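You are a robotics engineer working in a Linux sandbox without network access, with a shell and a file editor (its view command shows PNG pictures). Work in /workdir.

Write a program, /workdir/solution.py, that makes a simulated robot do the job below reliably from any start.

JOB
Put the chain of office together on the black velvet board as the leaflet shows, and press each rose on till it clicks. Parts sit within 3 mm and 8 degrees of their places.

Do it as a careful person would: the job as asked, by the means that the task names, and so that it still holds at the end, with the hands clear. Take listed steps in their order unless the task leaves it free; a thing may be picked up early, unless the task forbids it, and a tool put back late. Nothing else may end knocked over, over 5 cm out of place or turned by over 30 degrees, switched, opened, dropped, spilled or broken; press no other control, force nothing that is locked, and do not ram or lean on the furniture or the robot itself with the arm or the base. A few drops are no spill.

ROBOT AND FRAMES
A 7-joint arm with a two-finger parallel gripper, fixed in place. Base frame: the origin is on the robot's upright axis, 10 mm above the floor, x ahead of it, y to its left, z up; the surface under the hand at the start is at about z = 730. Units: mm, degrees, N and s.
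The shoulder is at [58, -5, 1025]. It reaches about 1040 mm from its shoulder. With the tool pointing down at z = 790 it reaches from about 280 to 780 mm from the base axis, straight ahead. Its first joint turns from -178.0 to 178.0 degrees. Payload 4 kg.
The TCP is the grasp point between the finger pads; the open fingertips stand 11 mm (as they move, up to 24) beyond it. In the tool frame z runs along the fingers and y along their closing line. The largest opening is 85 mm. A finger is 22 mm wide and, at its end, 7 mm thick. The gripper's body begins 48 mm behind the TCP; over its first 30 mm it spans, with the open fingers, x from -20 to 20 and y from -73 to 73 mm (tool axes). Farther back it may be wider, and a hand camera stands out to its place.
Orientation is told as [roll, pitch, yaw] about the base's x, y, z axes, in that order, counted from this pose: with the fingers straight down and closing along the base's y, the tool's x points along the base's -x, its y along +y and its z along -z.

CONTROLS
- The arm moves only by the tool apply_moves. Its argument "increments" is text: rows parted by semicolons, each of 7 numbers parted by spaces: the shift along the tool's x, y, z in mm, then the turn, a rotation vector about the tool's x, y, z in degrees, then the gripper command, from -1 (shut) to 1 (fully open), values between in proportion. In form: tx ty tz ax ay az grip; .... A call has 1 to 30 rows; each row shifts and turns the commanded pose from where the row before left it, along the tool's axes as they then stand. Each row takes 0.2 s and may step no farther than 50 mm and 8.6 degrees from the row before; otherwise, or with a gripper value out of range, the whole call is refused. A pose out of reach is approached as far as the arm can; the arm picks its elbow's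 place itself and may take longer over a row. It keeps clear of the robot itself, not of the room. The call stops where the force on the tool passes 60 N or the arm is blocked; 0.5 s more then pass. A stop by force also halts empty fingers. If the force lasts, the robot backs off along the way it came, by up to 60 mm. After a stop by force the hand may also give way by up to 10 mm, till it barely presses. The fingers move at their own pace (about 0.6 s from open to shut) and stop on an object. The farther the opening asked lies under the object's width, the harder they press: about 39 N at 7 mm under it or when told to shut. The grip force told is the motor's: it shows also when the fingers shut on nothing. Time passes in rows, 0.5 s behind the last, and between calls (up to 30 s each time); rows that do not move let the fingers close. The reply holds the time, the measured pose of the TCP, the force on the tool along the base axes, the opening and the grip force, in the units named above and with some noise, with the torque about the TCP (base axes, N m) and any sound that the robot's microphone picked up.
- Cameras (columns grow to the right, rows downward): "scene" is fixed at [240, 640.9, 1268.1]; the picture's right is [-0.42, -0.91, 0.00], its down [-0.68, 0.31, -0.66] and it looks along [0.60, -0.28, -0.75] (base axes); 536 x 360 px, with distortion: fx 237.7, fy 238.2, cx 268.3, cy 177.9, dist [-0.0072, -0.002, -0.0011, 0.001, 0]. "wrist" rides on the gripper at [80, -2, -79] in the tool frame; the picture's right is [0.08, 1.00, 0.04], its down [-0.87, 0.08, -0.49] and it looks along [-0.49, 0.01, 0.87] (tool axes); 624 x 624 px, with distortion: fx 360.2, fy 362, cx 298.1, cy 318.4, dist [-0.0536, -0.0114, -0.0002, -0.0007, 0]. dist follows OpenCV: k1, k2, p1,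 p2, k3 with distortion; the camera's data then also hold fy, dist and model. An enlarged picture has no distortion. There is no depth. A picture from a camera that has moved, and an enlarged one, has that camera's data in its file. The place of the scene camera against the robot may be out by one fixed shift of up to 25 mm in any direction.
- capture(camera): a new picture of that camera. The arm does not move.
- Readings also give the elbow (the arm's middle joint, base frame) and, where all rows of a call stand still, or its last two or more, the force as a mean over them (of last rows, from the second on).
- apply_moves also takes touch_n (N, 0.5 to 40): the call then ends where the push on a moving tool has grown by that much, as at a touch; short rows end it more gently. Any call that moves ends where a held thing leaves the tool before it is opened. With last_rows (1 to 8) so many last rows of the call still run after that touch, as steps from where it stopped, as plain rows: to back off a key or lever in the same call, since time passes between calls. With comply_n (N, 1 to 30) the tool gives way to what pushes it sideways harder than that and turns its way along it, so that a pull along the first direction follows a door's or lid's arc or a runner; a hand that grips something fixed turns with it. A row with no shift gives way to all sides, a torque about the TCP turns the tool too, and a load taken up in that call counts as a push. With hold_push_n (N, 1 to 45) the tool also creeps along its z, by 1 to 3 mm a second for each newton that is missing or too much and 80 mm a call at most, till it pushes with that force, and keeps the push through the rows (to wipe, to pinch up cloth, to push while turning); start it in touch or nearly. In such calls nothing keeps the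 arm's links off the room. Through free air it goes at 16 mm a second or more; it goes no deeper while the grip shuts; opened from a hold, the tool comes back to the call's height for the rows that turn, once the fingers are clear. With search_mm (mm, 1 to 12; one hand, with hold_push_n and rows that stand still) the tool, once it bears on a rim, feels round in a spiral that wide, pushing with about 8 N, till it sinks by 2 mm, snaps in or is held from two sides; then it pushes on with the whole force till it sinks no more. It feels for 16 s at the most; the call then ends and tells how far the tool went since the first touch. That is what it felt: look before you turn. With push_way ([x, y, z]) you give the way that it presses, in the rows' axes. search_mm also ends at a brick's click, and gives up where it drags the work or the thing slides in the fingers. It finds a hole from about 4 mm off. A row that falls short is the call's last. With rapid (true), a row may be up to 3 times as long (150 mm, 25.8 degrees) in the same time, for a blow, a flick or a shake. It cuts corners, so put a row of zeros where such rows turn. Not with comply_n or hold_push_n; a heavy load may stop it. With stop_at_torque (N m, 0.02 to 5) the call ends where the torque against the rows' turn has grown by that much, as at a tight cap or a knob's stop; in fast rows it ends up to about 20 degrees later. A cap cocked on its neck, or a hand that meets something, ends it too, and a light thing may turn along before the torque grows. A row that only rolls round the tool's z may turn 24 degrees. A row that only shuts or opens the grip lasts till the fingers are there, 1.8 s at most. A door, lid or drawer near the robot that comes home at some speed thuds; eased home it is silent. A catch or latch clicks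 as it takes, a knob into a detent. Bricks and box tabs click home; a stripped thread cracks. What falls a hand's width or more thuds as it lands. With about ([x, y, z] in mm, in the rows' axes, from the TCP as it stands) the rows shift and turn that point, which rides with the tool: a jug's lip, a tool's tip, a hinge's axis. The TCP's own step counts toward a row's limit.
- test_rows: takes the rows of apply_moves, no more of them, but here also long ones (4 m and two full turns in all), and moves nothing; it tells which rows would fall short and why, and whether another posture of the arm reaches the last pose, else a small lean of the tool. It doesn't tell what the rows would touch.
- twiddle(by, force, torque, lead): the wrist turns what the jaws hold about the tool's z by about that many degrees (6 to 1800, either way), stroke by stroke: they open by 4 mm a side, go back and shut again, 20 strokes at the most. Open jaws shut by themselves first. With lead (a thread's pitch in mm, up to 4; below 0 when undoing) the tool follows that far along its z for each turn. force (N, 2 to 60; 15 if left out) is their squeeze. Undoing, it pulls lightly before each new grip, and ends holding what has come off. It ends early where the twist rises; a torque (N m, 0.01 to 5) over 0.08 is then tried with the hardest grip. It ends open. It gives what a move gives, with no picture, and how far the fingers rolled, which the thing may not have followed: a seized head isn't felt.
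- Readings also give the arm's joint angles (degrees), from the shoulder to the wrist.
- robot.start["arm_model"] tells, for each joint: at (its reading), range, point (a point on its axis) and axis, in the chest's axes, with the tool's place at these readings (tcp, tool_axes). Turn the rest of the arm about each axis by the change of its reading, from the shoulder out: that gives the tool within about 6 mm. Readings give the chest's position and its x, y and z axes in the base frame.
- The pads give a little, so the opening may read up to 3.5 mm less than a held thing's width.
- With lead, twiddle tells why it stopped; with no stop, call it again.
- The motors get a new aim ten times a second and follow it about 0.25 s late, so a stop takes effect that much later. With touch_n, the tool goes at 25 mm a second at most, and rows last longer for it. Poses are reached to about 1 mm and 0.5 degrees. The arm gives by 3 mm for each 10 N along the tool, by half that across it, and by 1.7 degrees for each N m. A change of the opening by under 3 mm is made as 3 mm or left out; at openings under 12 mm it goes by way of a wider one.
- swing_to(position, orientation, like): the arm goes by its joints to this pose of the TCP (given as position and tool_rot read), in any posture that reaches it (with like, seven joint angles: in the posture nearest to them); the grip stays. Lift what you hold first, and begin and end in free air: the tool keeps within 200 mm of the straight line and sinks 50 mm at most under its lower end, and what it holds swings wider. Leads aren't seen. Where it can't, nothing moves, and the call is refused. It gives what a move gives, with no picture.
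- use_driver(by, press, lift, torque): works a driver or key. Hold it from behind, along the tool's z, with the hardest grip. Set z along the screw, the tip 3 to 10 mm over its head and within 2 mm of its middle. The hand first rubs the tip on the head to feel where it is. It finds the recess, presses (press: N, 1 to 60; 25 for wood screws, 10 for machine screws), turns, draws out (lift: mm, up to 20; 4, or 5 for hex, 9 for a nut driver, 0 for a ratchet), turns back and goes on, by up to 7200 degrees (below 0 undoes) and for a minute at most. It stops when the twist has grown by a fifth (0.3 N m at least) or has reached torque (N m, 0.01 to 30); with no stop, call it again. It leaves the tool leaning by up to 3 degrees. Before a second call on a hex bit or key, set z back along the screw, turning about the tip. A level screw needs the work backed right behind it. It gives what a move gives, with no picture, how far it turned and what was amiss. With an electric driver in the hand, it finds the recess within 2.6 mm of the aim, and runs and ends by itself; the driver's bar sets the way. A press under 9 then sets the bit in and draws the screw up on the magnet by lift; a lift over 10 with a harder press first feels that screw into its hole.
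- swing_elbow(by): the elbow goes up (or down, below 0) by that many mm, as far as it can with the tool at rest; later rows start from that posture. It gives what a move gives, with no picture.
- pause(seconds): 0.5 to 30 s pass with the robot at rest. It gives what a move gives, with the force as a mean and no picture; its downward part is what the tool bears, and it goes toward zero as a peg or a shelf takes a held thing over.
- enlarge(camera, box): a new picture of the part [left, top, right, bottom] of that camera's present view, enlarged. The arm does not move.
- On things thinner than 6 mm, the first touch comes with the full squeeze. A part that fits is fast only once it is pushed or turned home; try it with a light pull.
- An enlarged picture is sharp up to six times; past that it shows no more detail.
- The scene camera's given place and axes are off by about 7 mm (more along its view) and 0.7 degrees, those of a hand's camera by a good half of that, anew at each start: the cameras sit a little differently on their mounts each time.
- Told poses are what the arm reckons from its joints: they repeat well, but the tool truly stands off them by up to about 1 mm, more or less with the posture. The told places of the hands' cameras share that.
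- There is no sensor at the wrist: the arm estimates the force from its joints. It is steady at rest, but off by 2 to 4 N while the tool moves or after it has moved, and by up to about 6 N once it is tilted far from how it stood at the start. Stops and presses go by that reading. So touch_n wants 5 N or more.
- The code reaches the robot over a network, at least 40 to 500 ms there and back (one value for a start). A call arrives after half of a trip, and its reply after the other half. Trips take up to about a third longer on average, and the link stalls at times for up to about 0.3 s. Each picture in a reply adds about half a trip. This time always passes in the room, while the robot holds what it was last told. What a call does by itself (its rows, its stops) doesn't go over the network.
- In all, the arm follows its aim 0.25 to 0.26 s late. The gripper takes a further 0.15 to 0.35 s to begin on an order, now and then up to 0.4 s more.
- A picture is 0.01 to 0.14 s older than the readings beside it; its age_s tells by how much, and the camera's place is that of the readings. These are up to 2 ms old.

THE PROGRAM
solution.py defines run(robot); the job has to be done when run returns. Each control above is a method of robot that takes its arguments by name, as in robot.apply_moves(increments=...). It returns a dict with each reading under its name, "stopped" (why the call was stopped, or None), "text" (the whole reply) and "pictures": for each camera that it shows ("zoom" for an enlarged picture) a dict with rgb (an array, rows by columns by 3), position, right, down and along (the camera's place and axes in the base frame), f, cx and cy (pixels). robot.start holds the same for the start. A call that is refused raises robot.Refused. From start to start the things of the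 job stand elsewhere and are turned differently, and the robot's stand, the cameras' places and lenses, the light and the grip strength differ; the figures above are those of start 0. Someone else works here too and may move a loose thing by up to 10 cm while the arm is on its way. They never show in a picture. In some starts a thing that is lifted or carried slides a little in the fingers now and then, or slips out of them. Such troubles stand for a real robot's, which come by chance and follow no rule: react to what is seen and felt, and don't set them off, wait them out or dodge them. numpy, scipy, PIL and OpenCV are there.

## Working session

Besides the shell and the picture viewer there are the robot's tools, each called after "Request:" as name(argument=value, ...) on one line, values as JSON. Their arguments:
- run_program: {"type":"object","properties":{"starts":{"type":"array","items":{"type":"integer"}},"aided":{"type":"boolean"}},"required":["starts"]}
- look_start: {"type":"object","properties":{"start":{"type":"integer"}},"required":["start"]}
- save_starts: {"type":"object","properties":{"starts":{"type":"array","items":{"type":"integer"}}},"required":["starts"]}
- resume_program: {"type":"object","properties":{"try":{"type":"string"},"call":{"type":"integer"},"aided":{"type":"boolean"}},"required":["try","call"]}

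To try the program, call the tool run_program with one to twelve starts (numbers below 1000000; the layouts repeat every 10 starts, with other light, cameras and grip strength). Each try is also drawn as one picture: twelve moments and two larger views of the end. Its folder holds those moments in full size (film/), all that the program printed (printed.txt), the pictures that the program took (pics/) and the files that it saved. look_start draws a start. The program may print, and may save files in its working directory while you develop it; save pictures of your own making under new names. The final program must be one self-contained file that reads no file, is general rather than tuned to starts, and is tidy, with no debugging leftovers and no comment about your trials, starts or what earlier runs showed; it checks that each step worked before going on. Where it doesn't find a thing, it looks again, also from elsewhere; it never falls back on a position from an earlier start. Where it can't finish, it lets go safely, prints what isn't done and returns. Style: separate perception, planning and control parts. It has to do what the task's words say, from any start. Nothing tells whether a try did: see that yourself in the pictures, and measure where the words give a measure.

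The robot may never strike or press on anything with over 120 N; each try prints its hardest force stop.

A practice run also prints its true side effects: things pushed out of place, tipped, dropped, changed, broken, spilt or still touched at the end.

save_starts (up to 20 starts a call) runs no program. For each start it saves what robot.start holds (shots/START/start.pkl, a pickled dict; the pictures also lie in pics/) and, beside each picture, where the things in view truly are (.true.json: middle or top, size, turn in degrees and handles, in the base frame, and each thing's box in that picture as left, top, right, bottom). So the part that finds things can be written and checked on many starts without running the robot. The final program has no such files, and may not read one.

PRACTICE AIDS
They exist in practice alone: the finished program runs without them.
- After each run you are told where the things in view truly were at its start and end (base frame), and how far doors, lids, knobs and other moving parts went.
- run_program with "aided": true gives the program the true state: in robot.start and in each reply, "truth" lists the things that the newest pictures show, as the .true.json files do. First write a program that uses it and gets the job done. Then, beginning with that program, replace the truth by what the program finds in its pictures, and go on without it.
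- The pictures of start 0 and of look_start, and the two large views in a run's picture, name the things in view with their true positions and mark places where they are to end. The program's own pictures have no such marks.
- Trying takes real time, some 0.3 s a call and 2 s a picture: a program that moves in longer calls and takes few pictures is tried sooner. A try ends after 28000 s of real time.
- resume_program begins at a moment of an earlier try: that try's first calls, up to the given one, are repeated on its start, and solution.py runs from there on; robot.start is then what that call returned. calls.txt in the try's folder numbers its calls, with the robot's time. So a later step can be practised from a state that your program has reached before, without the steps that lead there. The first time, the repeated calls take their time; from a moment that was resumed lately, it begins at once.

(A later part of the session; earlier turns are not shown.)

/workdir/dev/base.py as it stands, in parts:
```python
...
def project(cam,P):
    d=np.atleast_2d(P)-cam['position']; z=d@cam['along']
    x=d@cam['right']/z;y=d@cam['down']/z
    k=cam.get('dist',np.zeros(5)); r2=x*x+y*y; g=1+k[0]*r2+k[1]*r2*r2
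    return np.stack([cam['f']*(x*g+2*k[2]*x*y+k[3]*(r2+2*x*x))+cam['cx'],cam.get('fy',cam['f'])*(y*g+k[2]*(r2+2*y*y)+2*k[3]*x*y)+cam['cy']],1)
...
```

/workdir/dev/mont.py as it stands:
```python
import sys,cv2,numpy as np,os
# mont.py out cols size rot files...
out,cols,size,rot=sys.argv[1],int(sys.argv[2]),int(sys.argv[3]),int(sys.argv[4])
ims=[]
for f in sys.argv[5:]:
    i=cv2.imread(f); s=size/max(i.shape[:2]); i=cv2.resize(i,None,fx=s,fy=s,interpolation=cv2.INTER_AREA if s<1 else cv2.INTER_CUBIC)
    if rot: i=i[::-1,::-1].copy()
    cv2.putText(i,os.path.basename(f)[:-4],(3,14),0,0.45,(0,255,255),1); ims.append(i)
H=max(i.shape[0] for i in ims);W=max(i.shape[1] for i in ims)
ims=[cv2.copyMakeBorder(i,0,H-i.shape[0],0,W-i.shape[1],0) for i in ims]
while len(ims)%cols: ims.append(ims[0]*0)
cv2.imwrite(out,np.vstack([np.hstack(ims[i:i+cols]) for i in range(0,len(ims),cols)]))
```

```bash
cd /workdir && cut -c1-170 runs/006_start0/printed.txt | head -48 | sed 's/ None//; s/  */ /g'; ls runs/006_start0/pics/*zoom.png | wc -l; python dev/mont.py dev/m.png 8 250 0 runs/006_start0/pics/*zoom.png runs/006_start0/pics/*wrist.png
```

```text
swing [ 430 200 1100] [ 29. -2. 0. 104. 0. 53. -1.] -> [430.5, 199.7, 1100.2] [25.4, -2.1, -2.6, 103.8, -0.2, 53.6, 0.1] 8.1
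go [450 209 950] [ 0. 0. -155.] -> [450.5, 209.5, 949.8] [-0.1, 0.4, -155.2] [27.7, 23.3, -0.3, 95.7, 0.0, 60.7, -3.2] 9.5
go [507.8 196.3 875. ] [ 0. 0. -155.] -> [507.8, 196.3, 874.2] [0.1, 0.0, -155.1] [23.7, 34.3, 0.1, 92.5, 0.1, 53.2, 1.3] 10.7
go [445.1 167.1 834.3] [ 0. 35. -155.] -> [444.3, 166.7, 835.4] [0.1, 35.0, -154.9] [19.3, 27.2, -3.7, 143.6, -0.2, -25.8, 3.2] 12.8
go [522.3 236.2 875. ] [ 0. 0. 115.] -> [523.0, 236.8, 874.4] [0.2, -0.1, 115.3] [55.8, 45.9, 51.9, 86.7, -38.1, 66.5, -61.3] 15.8
go [493.1 298.9 834.3] [ 0. 35. 115.] -> [493.0, 298.4, 834.6] [-0.4, 35.1, 114.7] [81.4, 66.9, 65.1, 77.0, -23.8, 69.8, -91.2] 17.5
go [564.9 251.7 867.8] [ 0. 10. 55.] -> [564.4, 251.8, 867.4] [0.4, 10.1, 55.3] [54.3, 62.1, 65.6, 64.2, -46.0, 88.8, -124.0] 20.0
go [478.2 182.5 862.8] [ 0. 15. -155.] -> [478.4, 183.4, 862.8] [0.1, 15.1, -155.2] [39.6, 25.8, 21.8, 116.6, -23.7, 25.9, 24.0] 24.4
go [547.7 181.8 875. ] [ 0. 0. -65.] -> [547.8, 181.6, 875.0] [-0.1, -0.2, -64.8] [21.1, 37.8, 1.2, 85.5, -0.6, 56.8, 95.4] 27.4
go [576.9 119.1 834.3] [ 0. 35. -65.] -> [576.5, 119.5, 834.8] [0.1, 35.4, -65.2] [-11.0, 54.8, -13.3, 72.1, -21.6, 71.8, 126.6] 29.1
go [586.3 199.9 867.8] [ 0. 10. -10.] -> [587.1, 198.8, 867.5] [-0.2, 9.9, -10.2] [11.4, 50.9, -14.9, 63.1, 6.7, 75.7, 146.0] 31.3
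go [530.4 209.8 878.3] [ 0. -15. -10.] -> [529.1, 209.3, 878.5] [0.0, -15.0, -10.1] [26.3, 30.9, -4.8, 100.8, 19.7, 38.4, 125.2] 32.7
go [450 209 950] [ 0. 0. -80.] -> [450.7, 209.4, 949.8] [0.2, 0.1, -80.0] [31.3, 23.3, 4.5, 95.7, -2.0, 60.9, 73.9] 35.2
go [505. 209. 805.] [ 0. 0. -10.] -> [504.4, 208.9, 803.7] [-0.3, 0.3, -9.8] [18.4, 42.0, -10.6, 95.0, 10.2, 44.5, 136.5] 37.5
go [505. 209. 805.] [ 0. 0. -65.] -> [505.3, 208.7, 805.9] [0.2, -0.1, -65.2] [28.0, 40.7, 4.6, 96.0, -4.2, 43.3, 93.4] 39.5
go [477.8 196.3 797. ] [ 0. 30. -155.] -> [477.4, 196.0, 797.1] [-0.3, 30.1, -155.3] [0.9, 39.8, -32.8, 132.3, -45.2, -26.5, 50.5] 42.6
go [505. 209. 805.] [ 0. 0. -155.] -> [505.6, 209.7, 805.1] [0.2, -0.1, -154.7] [31.9, 41.1, 10.6, 95.7, -9.7, 44.3, 8.4] 45.9
go [505. 209. 805.] [ 0. 0. 115.] -> [504.8, 208.5, 805.0] [-0.1, -0.1, 114.7] [45.7, 44.0, 33.5, 96.9, -31.0, 48.5, -63.9] 49.0
go [568 -82 860] [ 0. 0. 81.] -> [568.9, -80.2, 860.3] [-0.1, 0.1, 81.5] [16.2, 43.7, 43.5, 89.0, -32.9, 60.7, -62.8] 51.7
go [568. -82. 797.] [ 0. 0. 36.] -> [568.1, -83.1, 796.6] [0.0, 0.2, 35.8] [19.5, 52.9, 51.0, 92.1, -46.5, 58.4, -98.1] 54.2
go [568. -82. 797.] [ 0. 0. 126.] -> [568.2, -82.2, 796.6] [0.1, 0.2, 126.2] [8.4, 46.3, 29.4, 91.8, -27.8, 49.2, -22.0] 57.3
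go [538.4 -77.3 789. ] [ 0. 30. 171.] -> [538.1, -77.0, 789.2] [0.0, 30.0, 170.8] [-15.4, 37.3, -8.1, 128.7, -15.6, -16.3, 17.2] 59.3
go [568. -82. 797.] [ 0. 0. -144.] -> [568.6, -82.4, 797.6] [-0.4, 0.2, -144.0] [-12.4, 44.2, -4.6, 90.5, 3.9, 45.7, 42.4] 61.3
go [568. -82. 797.] [ 0. 0. -54.] -> [567.8, -81.6, 794.9] [0.1, -0.2, -53.9] [-25.8, 47.8, -28.2, 90.6, 28.0, 48.5, 112.8] 64.4
go [568 -82 860] [ 0. 0. 171.] -> [568.0, -80.8, 860.1] [0.2, -0.3, 170.9] [-5.4, 38.4, 6.0, 87.7, -4.3, 54.4, 3.6] 68.4
go [ 566 -157 860] [ 0. 0. 73.] -> [565.5, -157.7, 859.8] [-0.2, -0.3, 72.9] [0.3, 42.2, 30.9, 85.6, -24.3, 58.7, -70.3] 71.5
go [ 566. -157. 796.] [ 0. 0. 28.] -> [565.8, -157.4, 796.3] [0.0, 0.0, 27.9] [5.1, 50.3, 39.4, 88.6, -36.7, 54.7, -106.2] 73.3
go [ 566. -157. 796.] [ 0. 0. 118.] -> [566.3, -157.6, 796.5] [0.3, -0.1, 118.4] [-7.0, 46.2, 17.6, 87.6, -16.6, 49.0, -31.1] 76.4
go [ 537.3 -148.2 788. ] [ 0. 30. 163.] -> [537.6, -147.6, 788.5] [0.0, 30.2, 163.1] [-17.7, 37.7, -0.4, 126.2, 0.1, -14.1, 0.5] 78.5
go [ 566. -157. 796.] [ 0. 0. -152.] -> [565.0, -156.7, 795.3] [-0.2, 0.1, -152.2] [-28.2, 47.3, -18.4, 87.2, 17.8, 48.5, 31.3] 80.7
go [ 566. -157. 796.] [ 0. 0. -62.] -> [566.5, -157.5, 796.3] [-0.1, -0.1, -61.8] [-39.3, 52.8, -39.9, 86.4, 38.7, 55.1, 106.0] 83.7
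go [ 566 -157 860] [ 0. 0. 163.] -> [567.0, -157.8, 859.7] [0.1, 0.2, 162.8] [-21.8, 40.5, -7.5, 84.2, 6.0, 55.6, -4.5] 87.7
go [ 376 -176 860] [ 0. 0. 61.] -> [376.1, -175.6, 860.1] [0.0, 0.0, 61.0] [-14.1, 23.1, 19.8, 118.6, -11.9, 40.1, -77.4] 90.9
go [ 376. -176. 797.] [ 0. 0. 16.] -> [375.2, -175.8, 797.2] [0.3, 0.2, 16.0] [-10.4, 32.6, 26.0, 122.0, -27.3, 31.3, -107.4] 92.7
go [ 376. -176. 797.] [ 0. 0. 106.] -> [376.3, -176.5, 796.7] [-0.1, 0.5, 106.1] [-27.4, 30.9, 2.4, 122.0, -2.2, 26.8, -42.5] 95.8
go [ 349.8 -161.5 789. ] [ 0. 30. 151.] -> [359.1, -166.4, 792.0] [-3.1, 19.6, 134.7] [-16.8, 28.5, 12.5, 144.9, 12.4, -12.8, -30.6] 97.4
 SHORT {'stopped':, 'time_s': 97.4, 'force': [-0.9, 1.0, -1.6], 'moment': [-0.11, -0.11, 0.07], 'grip_width': 85.1, 'grasp_force': 0.0, 'joint angles': [-16.8, 28.
go [ 376. -176. 797.] [ 0. 0. -164.] -> [375.4, -176.5, 797.9] [0.2, -0.2, -163.9] [-52.5, 35.7, -32.3, 120.6, 35.2, 33.3, 10.8] 99.6
go [ 376. -176. 797.] [ 0. 0. -74.] -> [377.1, -175.6, 796.0] [0.2, 0.0, -74.0] [-66.1, 45.2, -54.8, 120.3, 55.4, 44.6, 81.4] 102.7
go [ 376 -176 860] [ 0. 0. 151.] -> [375.1, -176.2, 860.2] [0.1, 0.2, 150.9] [-50.0, 25.4, -27.4, 117.5, 17.8, 40.8, -17.8] 106.7
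go [450 209 900] [ 0. 0. -155.] -> [450.1, 209.9, 901.8] [-0.2, -0.3, -154.8] [0.1, 34.3, -42.8, 98.3, 26.4, 58.3, -27.0] 109.0
go [400 500 860] [ 0. 0. 150.] -> [401.1, 499.8, 860.7] [-0.2, 0.2, 149.7] [48.0, 50.4, -16.5, 65.0, 14.0, 66.2, -94.7] 111.2
go [401. 524. 800.] [ 0. 0. 100.] -> [400.9, 523.8, 799.0] [0.1, 0.2, 100.0] [55.5, 56.4, -3.1, 62.1, 3.1, 61.8, -138.7] 113.2
go [401. 524. 800.] [ 0. 0. -170.] -> [400.9, 523.3, 800.8] [-0.2, 0.0, -170.1] [46.5, 58.3, -23.6, 62.3, 22.3, 63.4, -59.9] 116.5
go [383.8 499.4 792. ] [ 0. 30. -125.] -> [383.6, 499.3, 792.3] [-0.1, 30.2, -125.0] [60.2, 42.7, 3.9, 108.0, 57.8, -1.4, -61.2] 118.8
go [401. 524. 800.] [ 0. 0. -80.] -> [400.5, 523.8, 799.1] [-0.2, 0.2, -79.8] [36.4, 66.9, -53.7, 61.4, 50.5, 73.1, 16.2] 121.2
go [401. 524. 800.] [ 0. 0. 10.] -> [400.6, 524.1, 800.5] [-0.4, 0.0, 10.1] [34.2, 71.8, -66.0, 60.7, 62.1, 79.8, 101.7] 124.3
go [500 450 860] [ 0. 0. -139.] -> [500.1, 449.6, 860.2] [-0.2, 0.2, -139.3] [28.3, 60.0, -45.8, 57.0, 39.6, 76.2, -25.7] 128.8
40
```

View /workdir/dev/m.png

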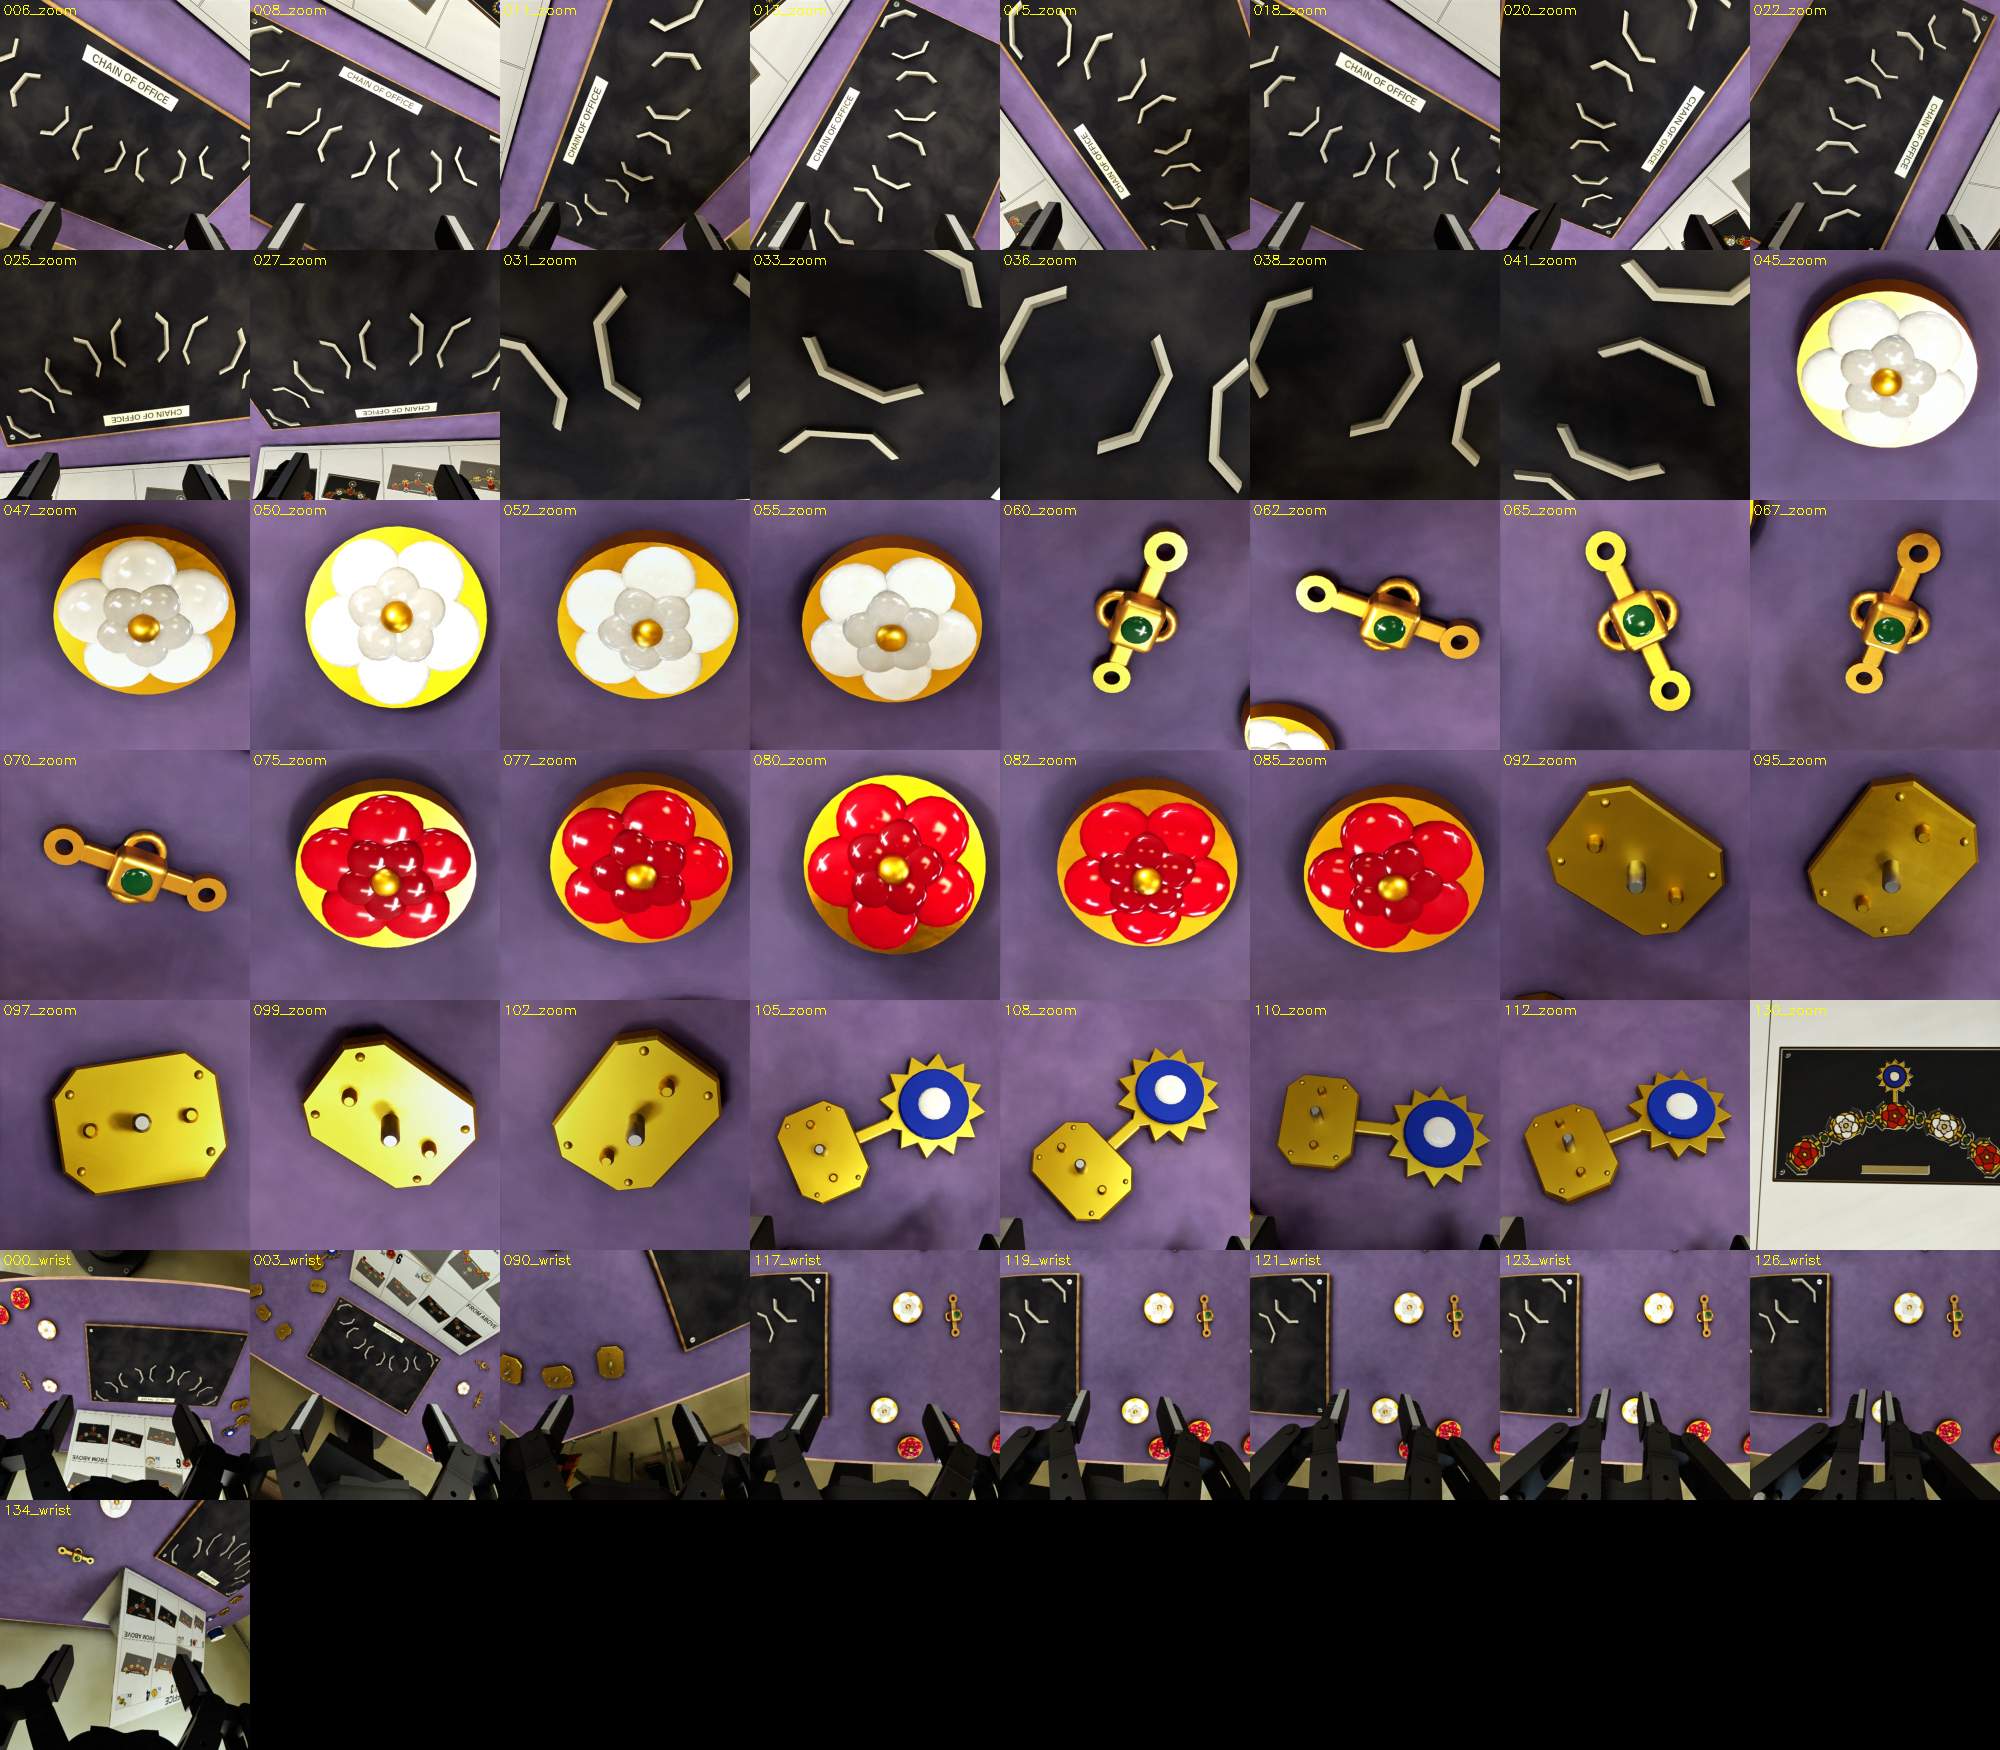

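```bash
cd /workdir && python -c "
import cv2,numpy as np
a=cv2.imread('runs/006_start0/pics/130_zoom.png')[::-1,::-1][150:500,0:580]
a=cv2.resize(a,None,fx=2.2,fy=2.2,interpolation=cv2.INTER_CUBIC)
b=cv2.imread('runs/006_start0/pics/112_zoom.png')[150:530,40:604]
b=cv2.resize(b,(a.shape[1],int(380*a.shape[1]/564)),interpolation=cv2.INTER_CUBIC)
cv2.imwrite('dev/m.png',np.vstack([a,b]))"
```

```text
(no output)
```

View /workdir/dev/m.png

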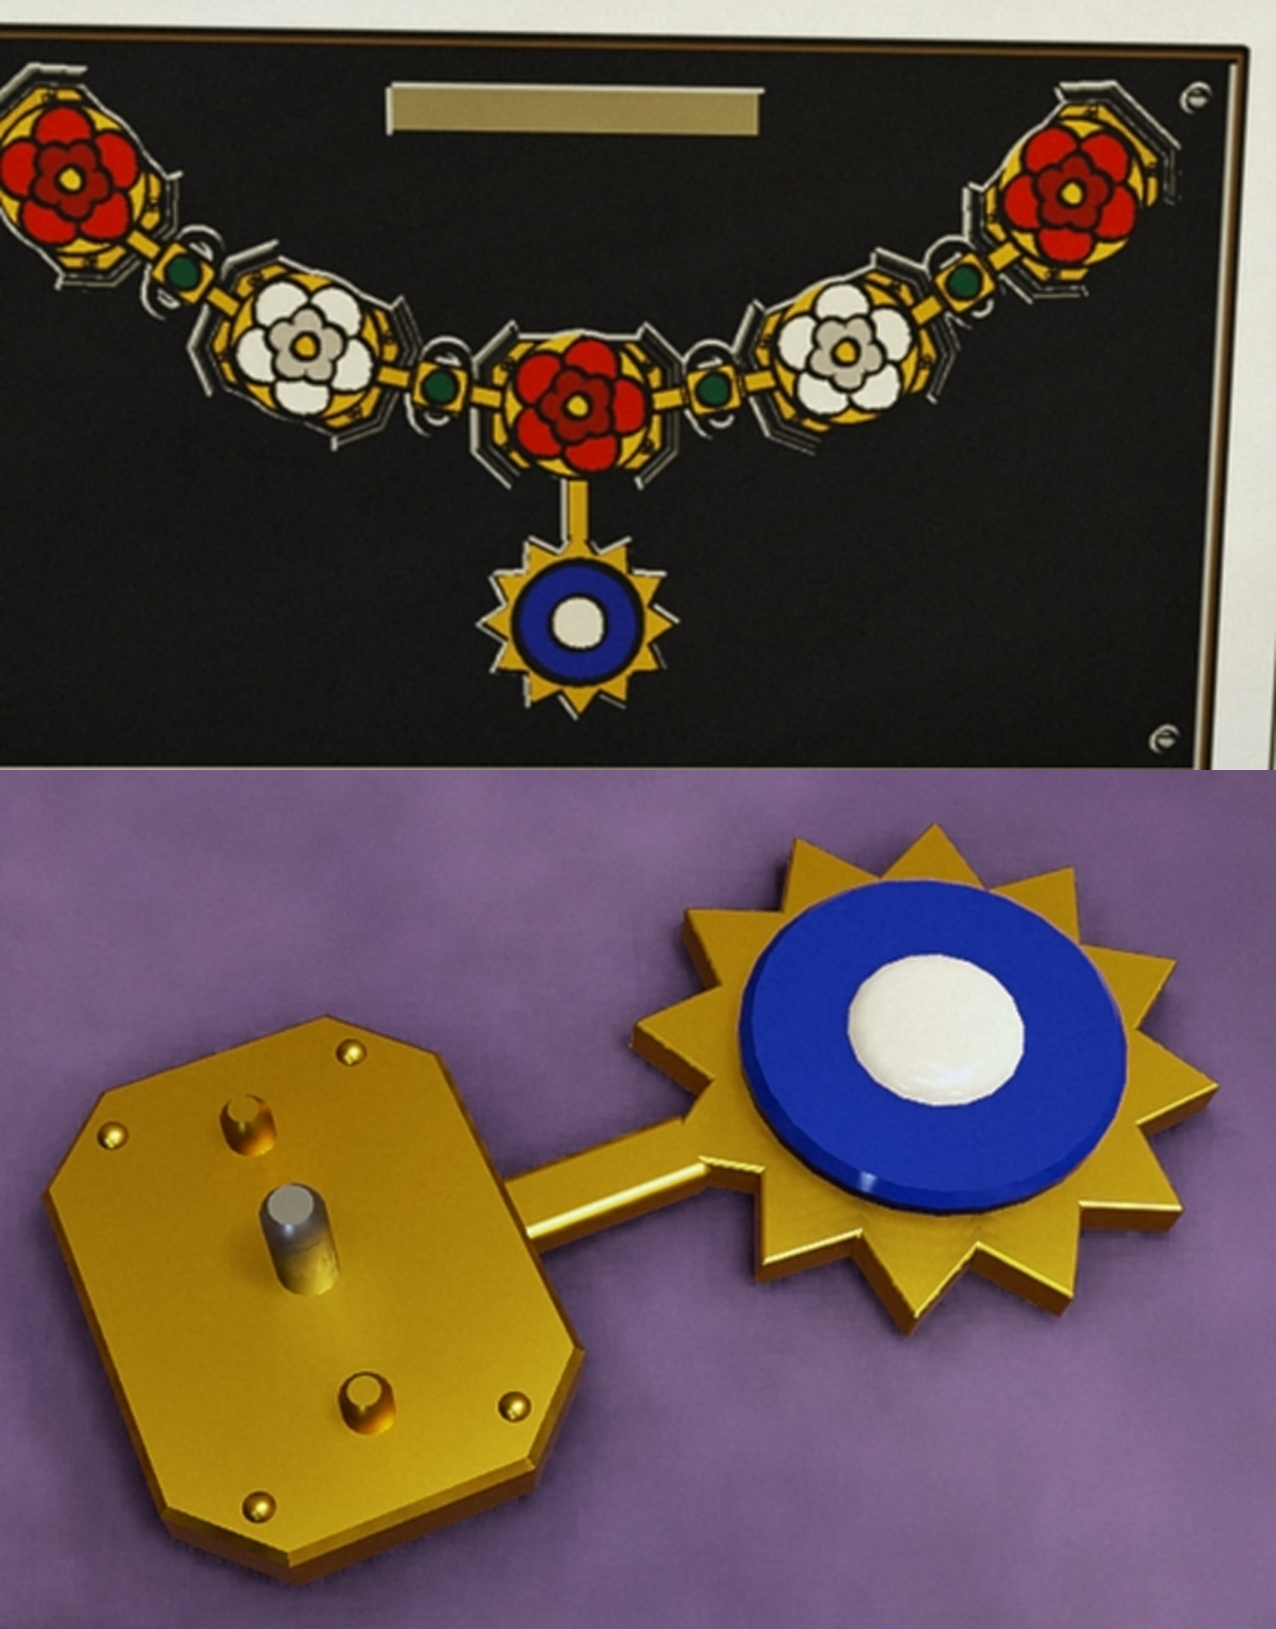

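```bash
cd /workdir && cat > dev/meas.py <<'EOF'
import sys; sys.path.insert(0,'dev')
from base import *
from scipy.optimize import least_squares
def load(run,n,kind='zoom'):
    f=f'runs/{run}/pics/{n:03d}_{kind}'
    c=json.load(open(f+'.json')); c={k:(np.array(v,float) if isinstance(v,list) else v) for k,v in c.items()}
    c['rgb']=cv2.imread(f+'.png')[...,::-1].copy(); return c
def corr(c,e):
    c=dict(c); M=np.stack([c['right'],c['down'],c['along']],1)
    c['position']=c['position']+M@e[:3]; M=M@Rot.from_rotvec(e[3:6],degrees=True).as_matrix()
    c['right'],c['down'],c['along']=M.T; return c
def onplane(c,uv,z):
    uv=np.atleast_2d(uv); d=c['along']+np.outer((uv[:,0]-c['cx'])/c['f'],c['right'])+np.outer((uv[:,1]-c['cy'])/c['f'],c['down'])
    return c['position']+d*((z-c['position'][2])/d[:,2])[:,None]
def ortho(c,ctr,yaw,hx,hy,res):
    xs=np.arange(-hx,hx,res);ys=np.arange(hy,-hy,-res);X,Y=np.meshgrid(xs,ys)
    P=np.stack([X.ravel(),Y.ravel(),0*X.ravel()],1)@Rot.from_euler('z',yaw,degrees=True).as_matrix().T+ctr
    return cv2.remap(c['rgb'],project(c,P).astype(np.float32).reshape(*X.shape,2),None,cv2.INTER_CUBIC)
EOF
cat > dev/m1.py <<'EOF'
from meas import *
V=[load('006_start0',n) for n in (6,8,11,13,15,18,20,22,25,27)]
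obs=[]
for i,c in enumerate(V):
    g=cv2.cvtColor(c['rgb'],cv2.COLOR_RGB2GRAY)
    cs,_=cv2.findContours((g>140).astype(np.uint8),cv2.RETR_LIST,cv2.CHAIN_APPROX_NONE)
    u=project(c,np.array([585,209,742.]))[0]
    k=min([k for k in cs if cv2.contourArea(k)>2000],key=lambda k:np.linalg.norm(k[:,0].mean(0)-u))
    q=cv2.approxPolyDP(k,6,True)[:,0].astype(float)
    lines=[]
    for j in range(4):
        a,b=q[j],q[(j+1)%4];t=(b-a)/np.linalg.norm(b-a);n=np.array([-t[1],t[0]])
        s=np.linspace(.15,.85,30)[:,None]*(b-a)+a; o=np.arange(-3,3.01,.25)
        pr=cv2.remap(g.astype(np.float32),(s[:,None]+o[None,:,None]*n).astype(np.float32),None,cv2.INTER_LINEAR)
        w=np.diff(pr,axis=1)**2; off=(w*(o[1:]-.125)).sum(1)/w.sum(1)
        l=cv2.fitLine((s+off[:,None]*n).astype(np.float32),cv2.DIST_HUBER,0,.01,.01).ravel()
        lines.append(np.cross([l[2],l[3],1],[l[2]+l[0],l[3]+l[1],1]))
    q=np.array([np.cross(lines[j-1],lines[j]) for j in range(4)]);q=q[:,:2]/q[:,2:]
    P=onplane(c,q,742);m=P.mean(0)
    for uv,p in zip(q,P): obs.append((c,int(p[0]>m[0])*2+int(p[1]>m[1]),uv))
for n in (60,62,65,67,70):
    c=load('006_start0',n);f=c['rgb'].astype(int);m=((f[...,1]>f[...,0]+8)&(f[...,1]>f[...,2]+5)).astype(np.uint8)
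    k=max(cv2.findContours(m,0,1)[0],key=cv2.contourArea);obs.append((c,4,np.array(cv2.fitEllipse(cv2.convexHull(k))[0])))
def res(x):
    return np.concatenate([(project(corr(c,x),x[6+3*k:9+3*k])[0]-uv)*((x[6+3*k:9+3*k]-c['position'])@c['along'])/c['f'] for c,k,uv in obs])
x=np.r_[np.zeros(6),[585,209,742]*4,566,-157,741]
r=least_squares(res,x);np.set_printoptions(precision=2,suppress=True,linewidth=150)
print(r.x[:6],r.x[6:].reshape(-1,3),r.fun.std());print(r.fun[:80].reshape(10,8),r.fun[80:])
print(np.sqrt(np.diag(np.linalg.inv(r.jac.T@r.jac)))[:9]*r.fun.std())
np.save('dev/e0.npy',r.x[:6])
c=corr(load('006_start0',18),r.x);c2=corr(load('005_start0',35,'wrist'),r.x)
cv2.imwrite('dev/m.png',ortho(c2,[500,209,745],-90,220,140,0.3)[...,::-1])
EOF
cd /workdir && PYTHONPATH=dev python dev/m1.py
```

```text
Traceback (most recent call last):
  File "/workdir/dev/m1.py", line 1, in <module>
    from meas import *
  File "/workdir/dev/meas.py", line 2, in <module>
    from base import *
  File "/workdir/dev/base.py", line 1, in <module>
    import numpy as np, cv2, json, pickle
ModuleNotFoundError: No module named 'cv2'
```

View /workdir/dev/m.png

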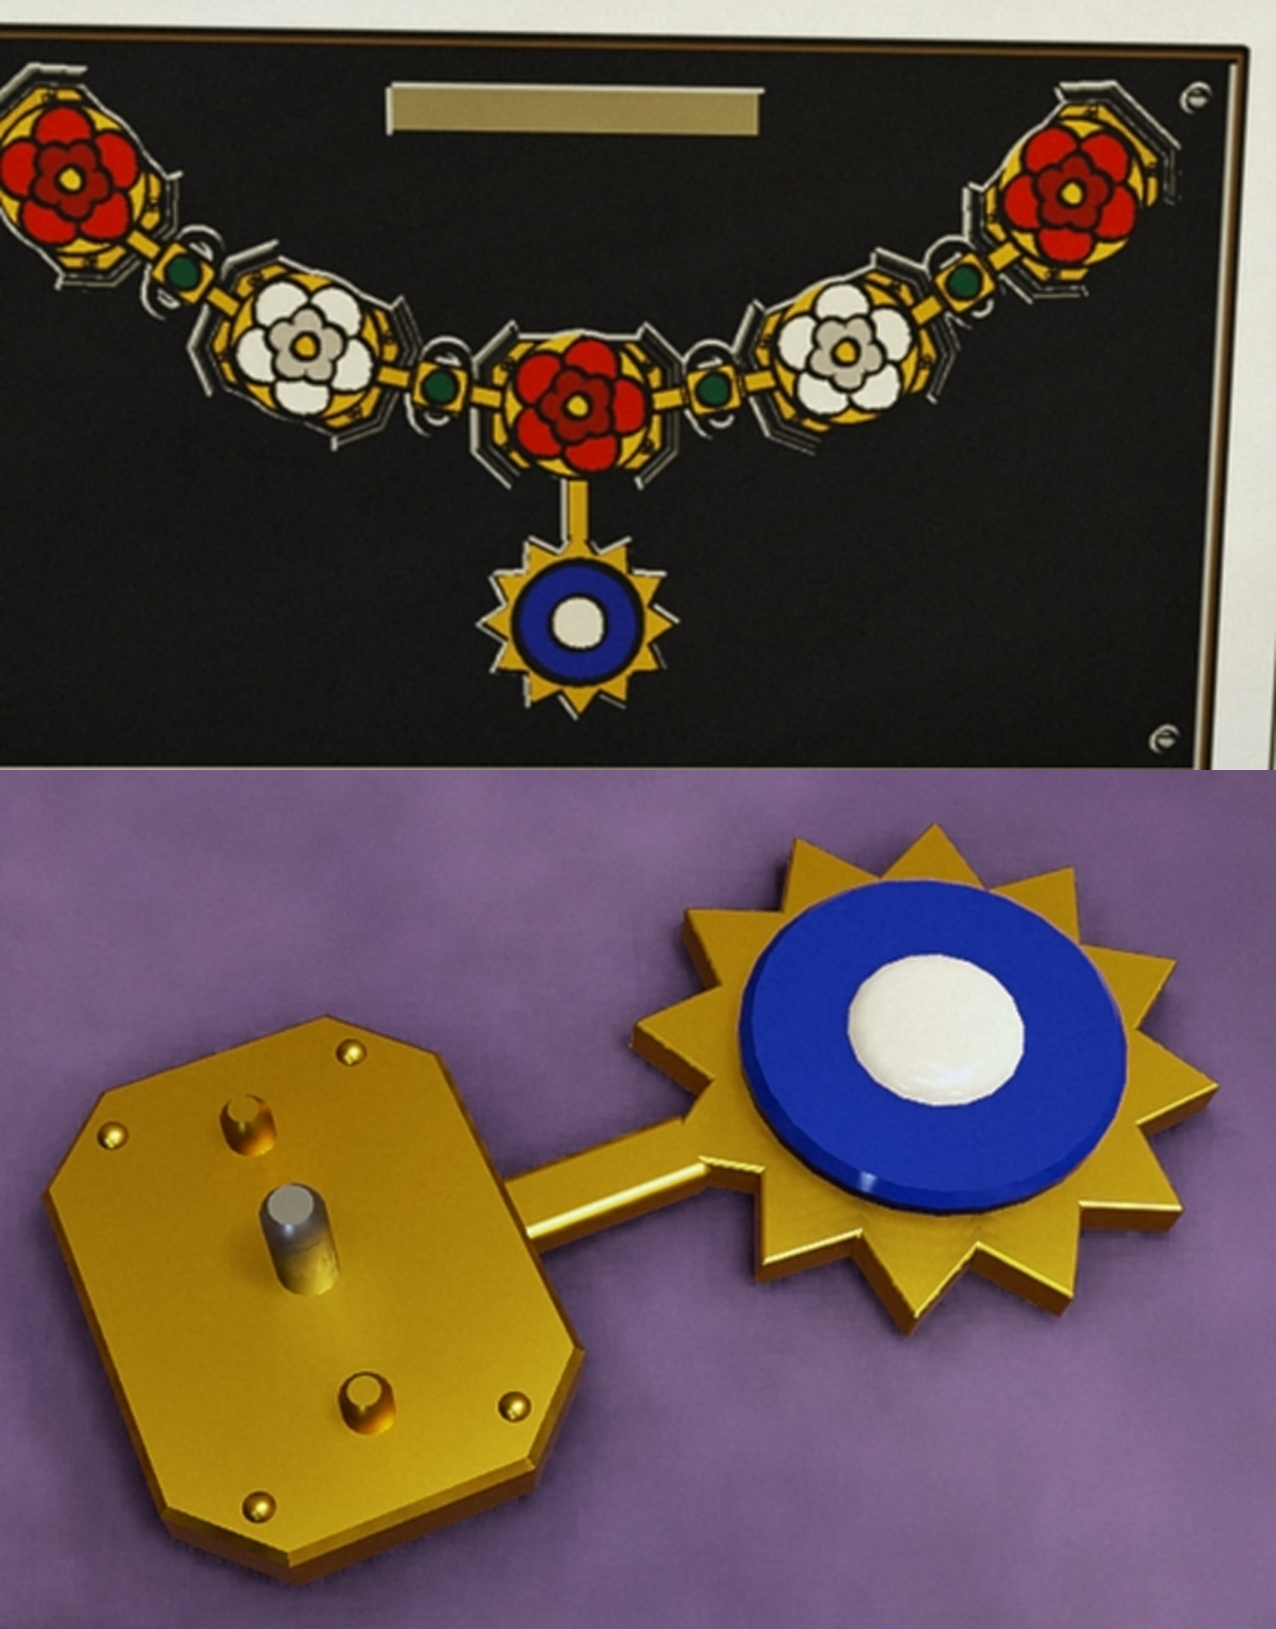

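```bash
cd /workdir && python dev/m1.py
```

```text
Traceback (most recent call last):
  File "/workdir/dev/m1.py", line 12, in <module>
    a,b=q[j],q[(j+1)%4];t=(b-a)/np.linalg.norm(b-a);n=np.array([-t[1],t[0]])
             ~^^^^^^^^^
IndexError: index 3 is out of bounds for axis 0 with size 3
```

```bash
cd /workdir && sed -i 's/q=cv2.approxPolyDP(k,6,True)\[:,0\].astype(float)/q=cv2.approxPolyN(cv2.convexHull(k),4).reshape(4,2).astype(float);print(q.round().tolist())/; s/(g>140)/(g>120)/; s/contourArea(k)>2000/contourArea(k)>3000/' dev/m1.py && python dev/m1.py
```

```text
[[446.0, 248.0], [427.0, 279.0], [204.0, 148.0], [217.0, 109.0]]
[[431.0, 263.0], [418.0, 288.0], [220.0, 188.0], [234.0, 164.0]]
[[281.0, 0.0], [89.0, 524.0], [80.0, 530.0], [270.0, 0.0]]
[[275.0, 229.0], [167.0, 425.0], [139.0, 411.0], [249.0, 216.0]]
[[325.0, 485.0], [303.0, 498.0], [182.0, 324.0], [206.0, 307.0]]
[[440.0, 252.0], [423.0, 281.0], [212.0, 161.0], [226.0, 128.0]]
[[623.0, 285.0], [316.0, 623.0], [67.0, 623.0], [623.0, 112.0]]
[[483.0, 250.0], [386.0, 445.0], [359.0, 431.0], [456.0, 237.0]]
[[623.0, 514.0], [0.0, 517.0], [0.0, 440.0], [623.0, 416.0]]
[[464.0, 402.0], [266.0, 418.0], [261.0, 398.0], [467.0, 380.0]]
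[-55.93 237.39 -12.86  46.82  59.56 -41.36] [[ 526.43  234.83  962.85]
 [ 478.15  308.56  948.05]
 [ 548.95  210.86  972.78]
 [ 483.76  268.56  946.29]
 [ 558.71 -165.51  908.4 ]] 2.7152066835661226
[[-0.12  0.15 -3.48  0.18 -1.15 -7.21 -1.07  6.2 ]
 [ 1.33 -1.22  0.87  0.66  0.83 -0.82  1.05  0.13]
 [ 0.78  3.94  0.96 -1.21  2.53 -2.28  0.9   3.94]
 [-2.99 -1.61 -3.    1.09 -0.22  0.05 -5.95 -2.01]
 [ 2.72  4.85  3.36 -1.15 -2.32  0.26  2.44  1.04]
 [ 1.45 -2.33  0.7   0.22  1.51 -2.39  2.22  1.46]
 [ 3.45  0.22  0.74 -5.58  2.32 -2.27  3.45 -2.16]
 [-4.74  0.48 -0.78  5.83 -0.28  1.83 -4.32  1.52]
 [ 2.03  1.2  -3.59  1.71 -3.12  0.64  4.58 -0.12]
 [-5.44  2.03 -6.88  2.5   1.26  4.83 -2.04  3.03]] [ 0.45 -1.24  0.79 -1.3  -2.18  3.18  0.49 -2.17  0.37 -3.19]
[24.33 17.22 24.64  7.8   5.89  4.69  7.99  6.85  3.14]
```

```bash
cd /workdir && sed -i 's/key=lambda k:np.linalg.norm(k\[:,0\].mean(0)-u))/key=lambda k:np.linalg.norm(k[:,0]-u,axis=1).mean())/; s/np.array(\[585,209,742.\])/np.array([610,209,742.])/' dev/m1.py && python dev/m1.py | tail -19
```

```text
[[483.0, 250.0], [386.0, 445.0], [359.0, 431.0], [456.0, 237.0]]
[[472.0, 414.0], [262.0, 440.0], [257.0, 413.0], [472.0, 386.0]]
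[[464.0, 402.0], [266.0, 418.0], [261.0, 398.0], [467.0, 380.0]]
[-5.22  0.36 -3.82 -0.39  0.47 -0.64] [[ 577.1   176.53  742.43]
 [ 571.61  284.64  742.09]
 [ 591.19  177.27  742.56]
 [ 585.67  285.33  742.14]
 [ 566.01 -157.49  742.18]] 0.24727053315821562
[[ 0.14 -0.19  0.06 -0.18 -0.04 -0.4   0.   -0.46]
 [ 0.    0.53  0.05  0.37 -0.01  0.23 -0.02  0.29]
 [-0.05  0.27 -0.07  0.08 -0.08  0.14 -0.08  0.21]
 [ 0.   -0.12  0.27 -0.16  0.2  -0.15  0.07 -0.19]
 [ 0.12  0.07  0.22 -0.02  0.17  0.2   0.22  0.26]
 [ 0.02  0.36 -0.01  0.44 -0.06  0.18  0.01  0.06]
 [ 0.15 -0.15  0.06 -0.14  0.17 -0.17  0.21 -0.18]
 [ 0.29 -0.36  0.9  -0.27  0.71 -0.15  0.3  -0.29]
 [-0.37 -0.14 -0.19  0.04 -0.3   0.11 -0.32 -0.07]
 [-0.41  0.01 -0.48 -0.04 -0.53 -0.02 -0.4   0.01]] [-0.23 -0.04 -0.2   0.1  -0.01 -0.02 -0.19 -0.12 -0.3   0.05]
[0.39 0.44 1.15 0.12 0.13 0.16 0.27 0.23 0.28]
```

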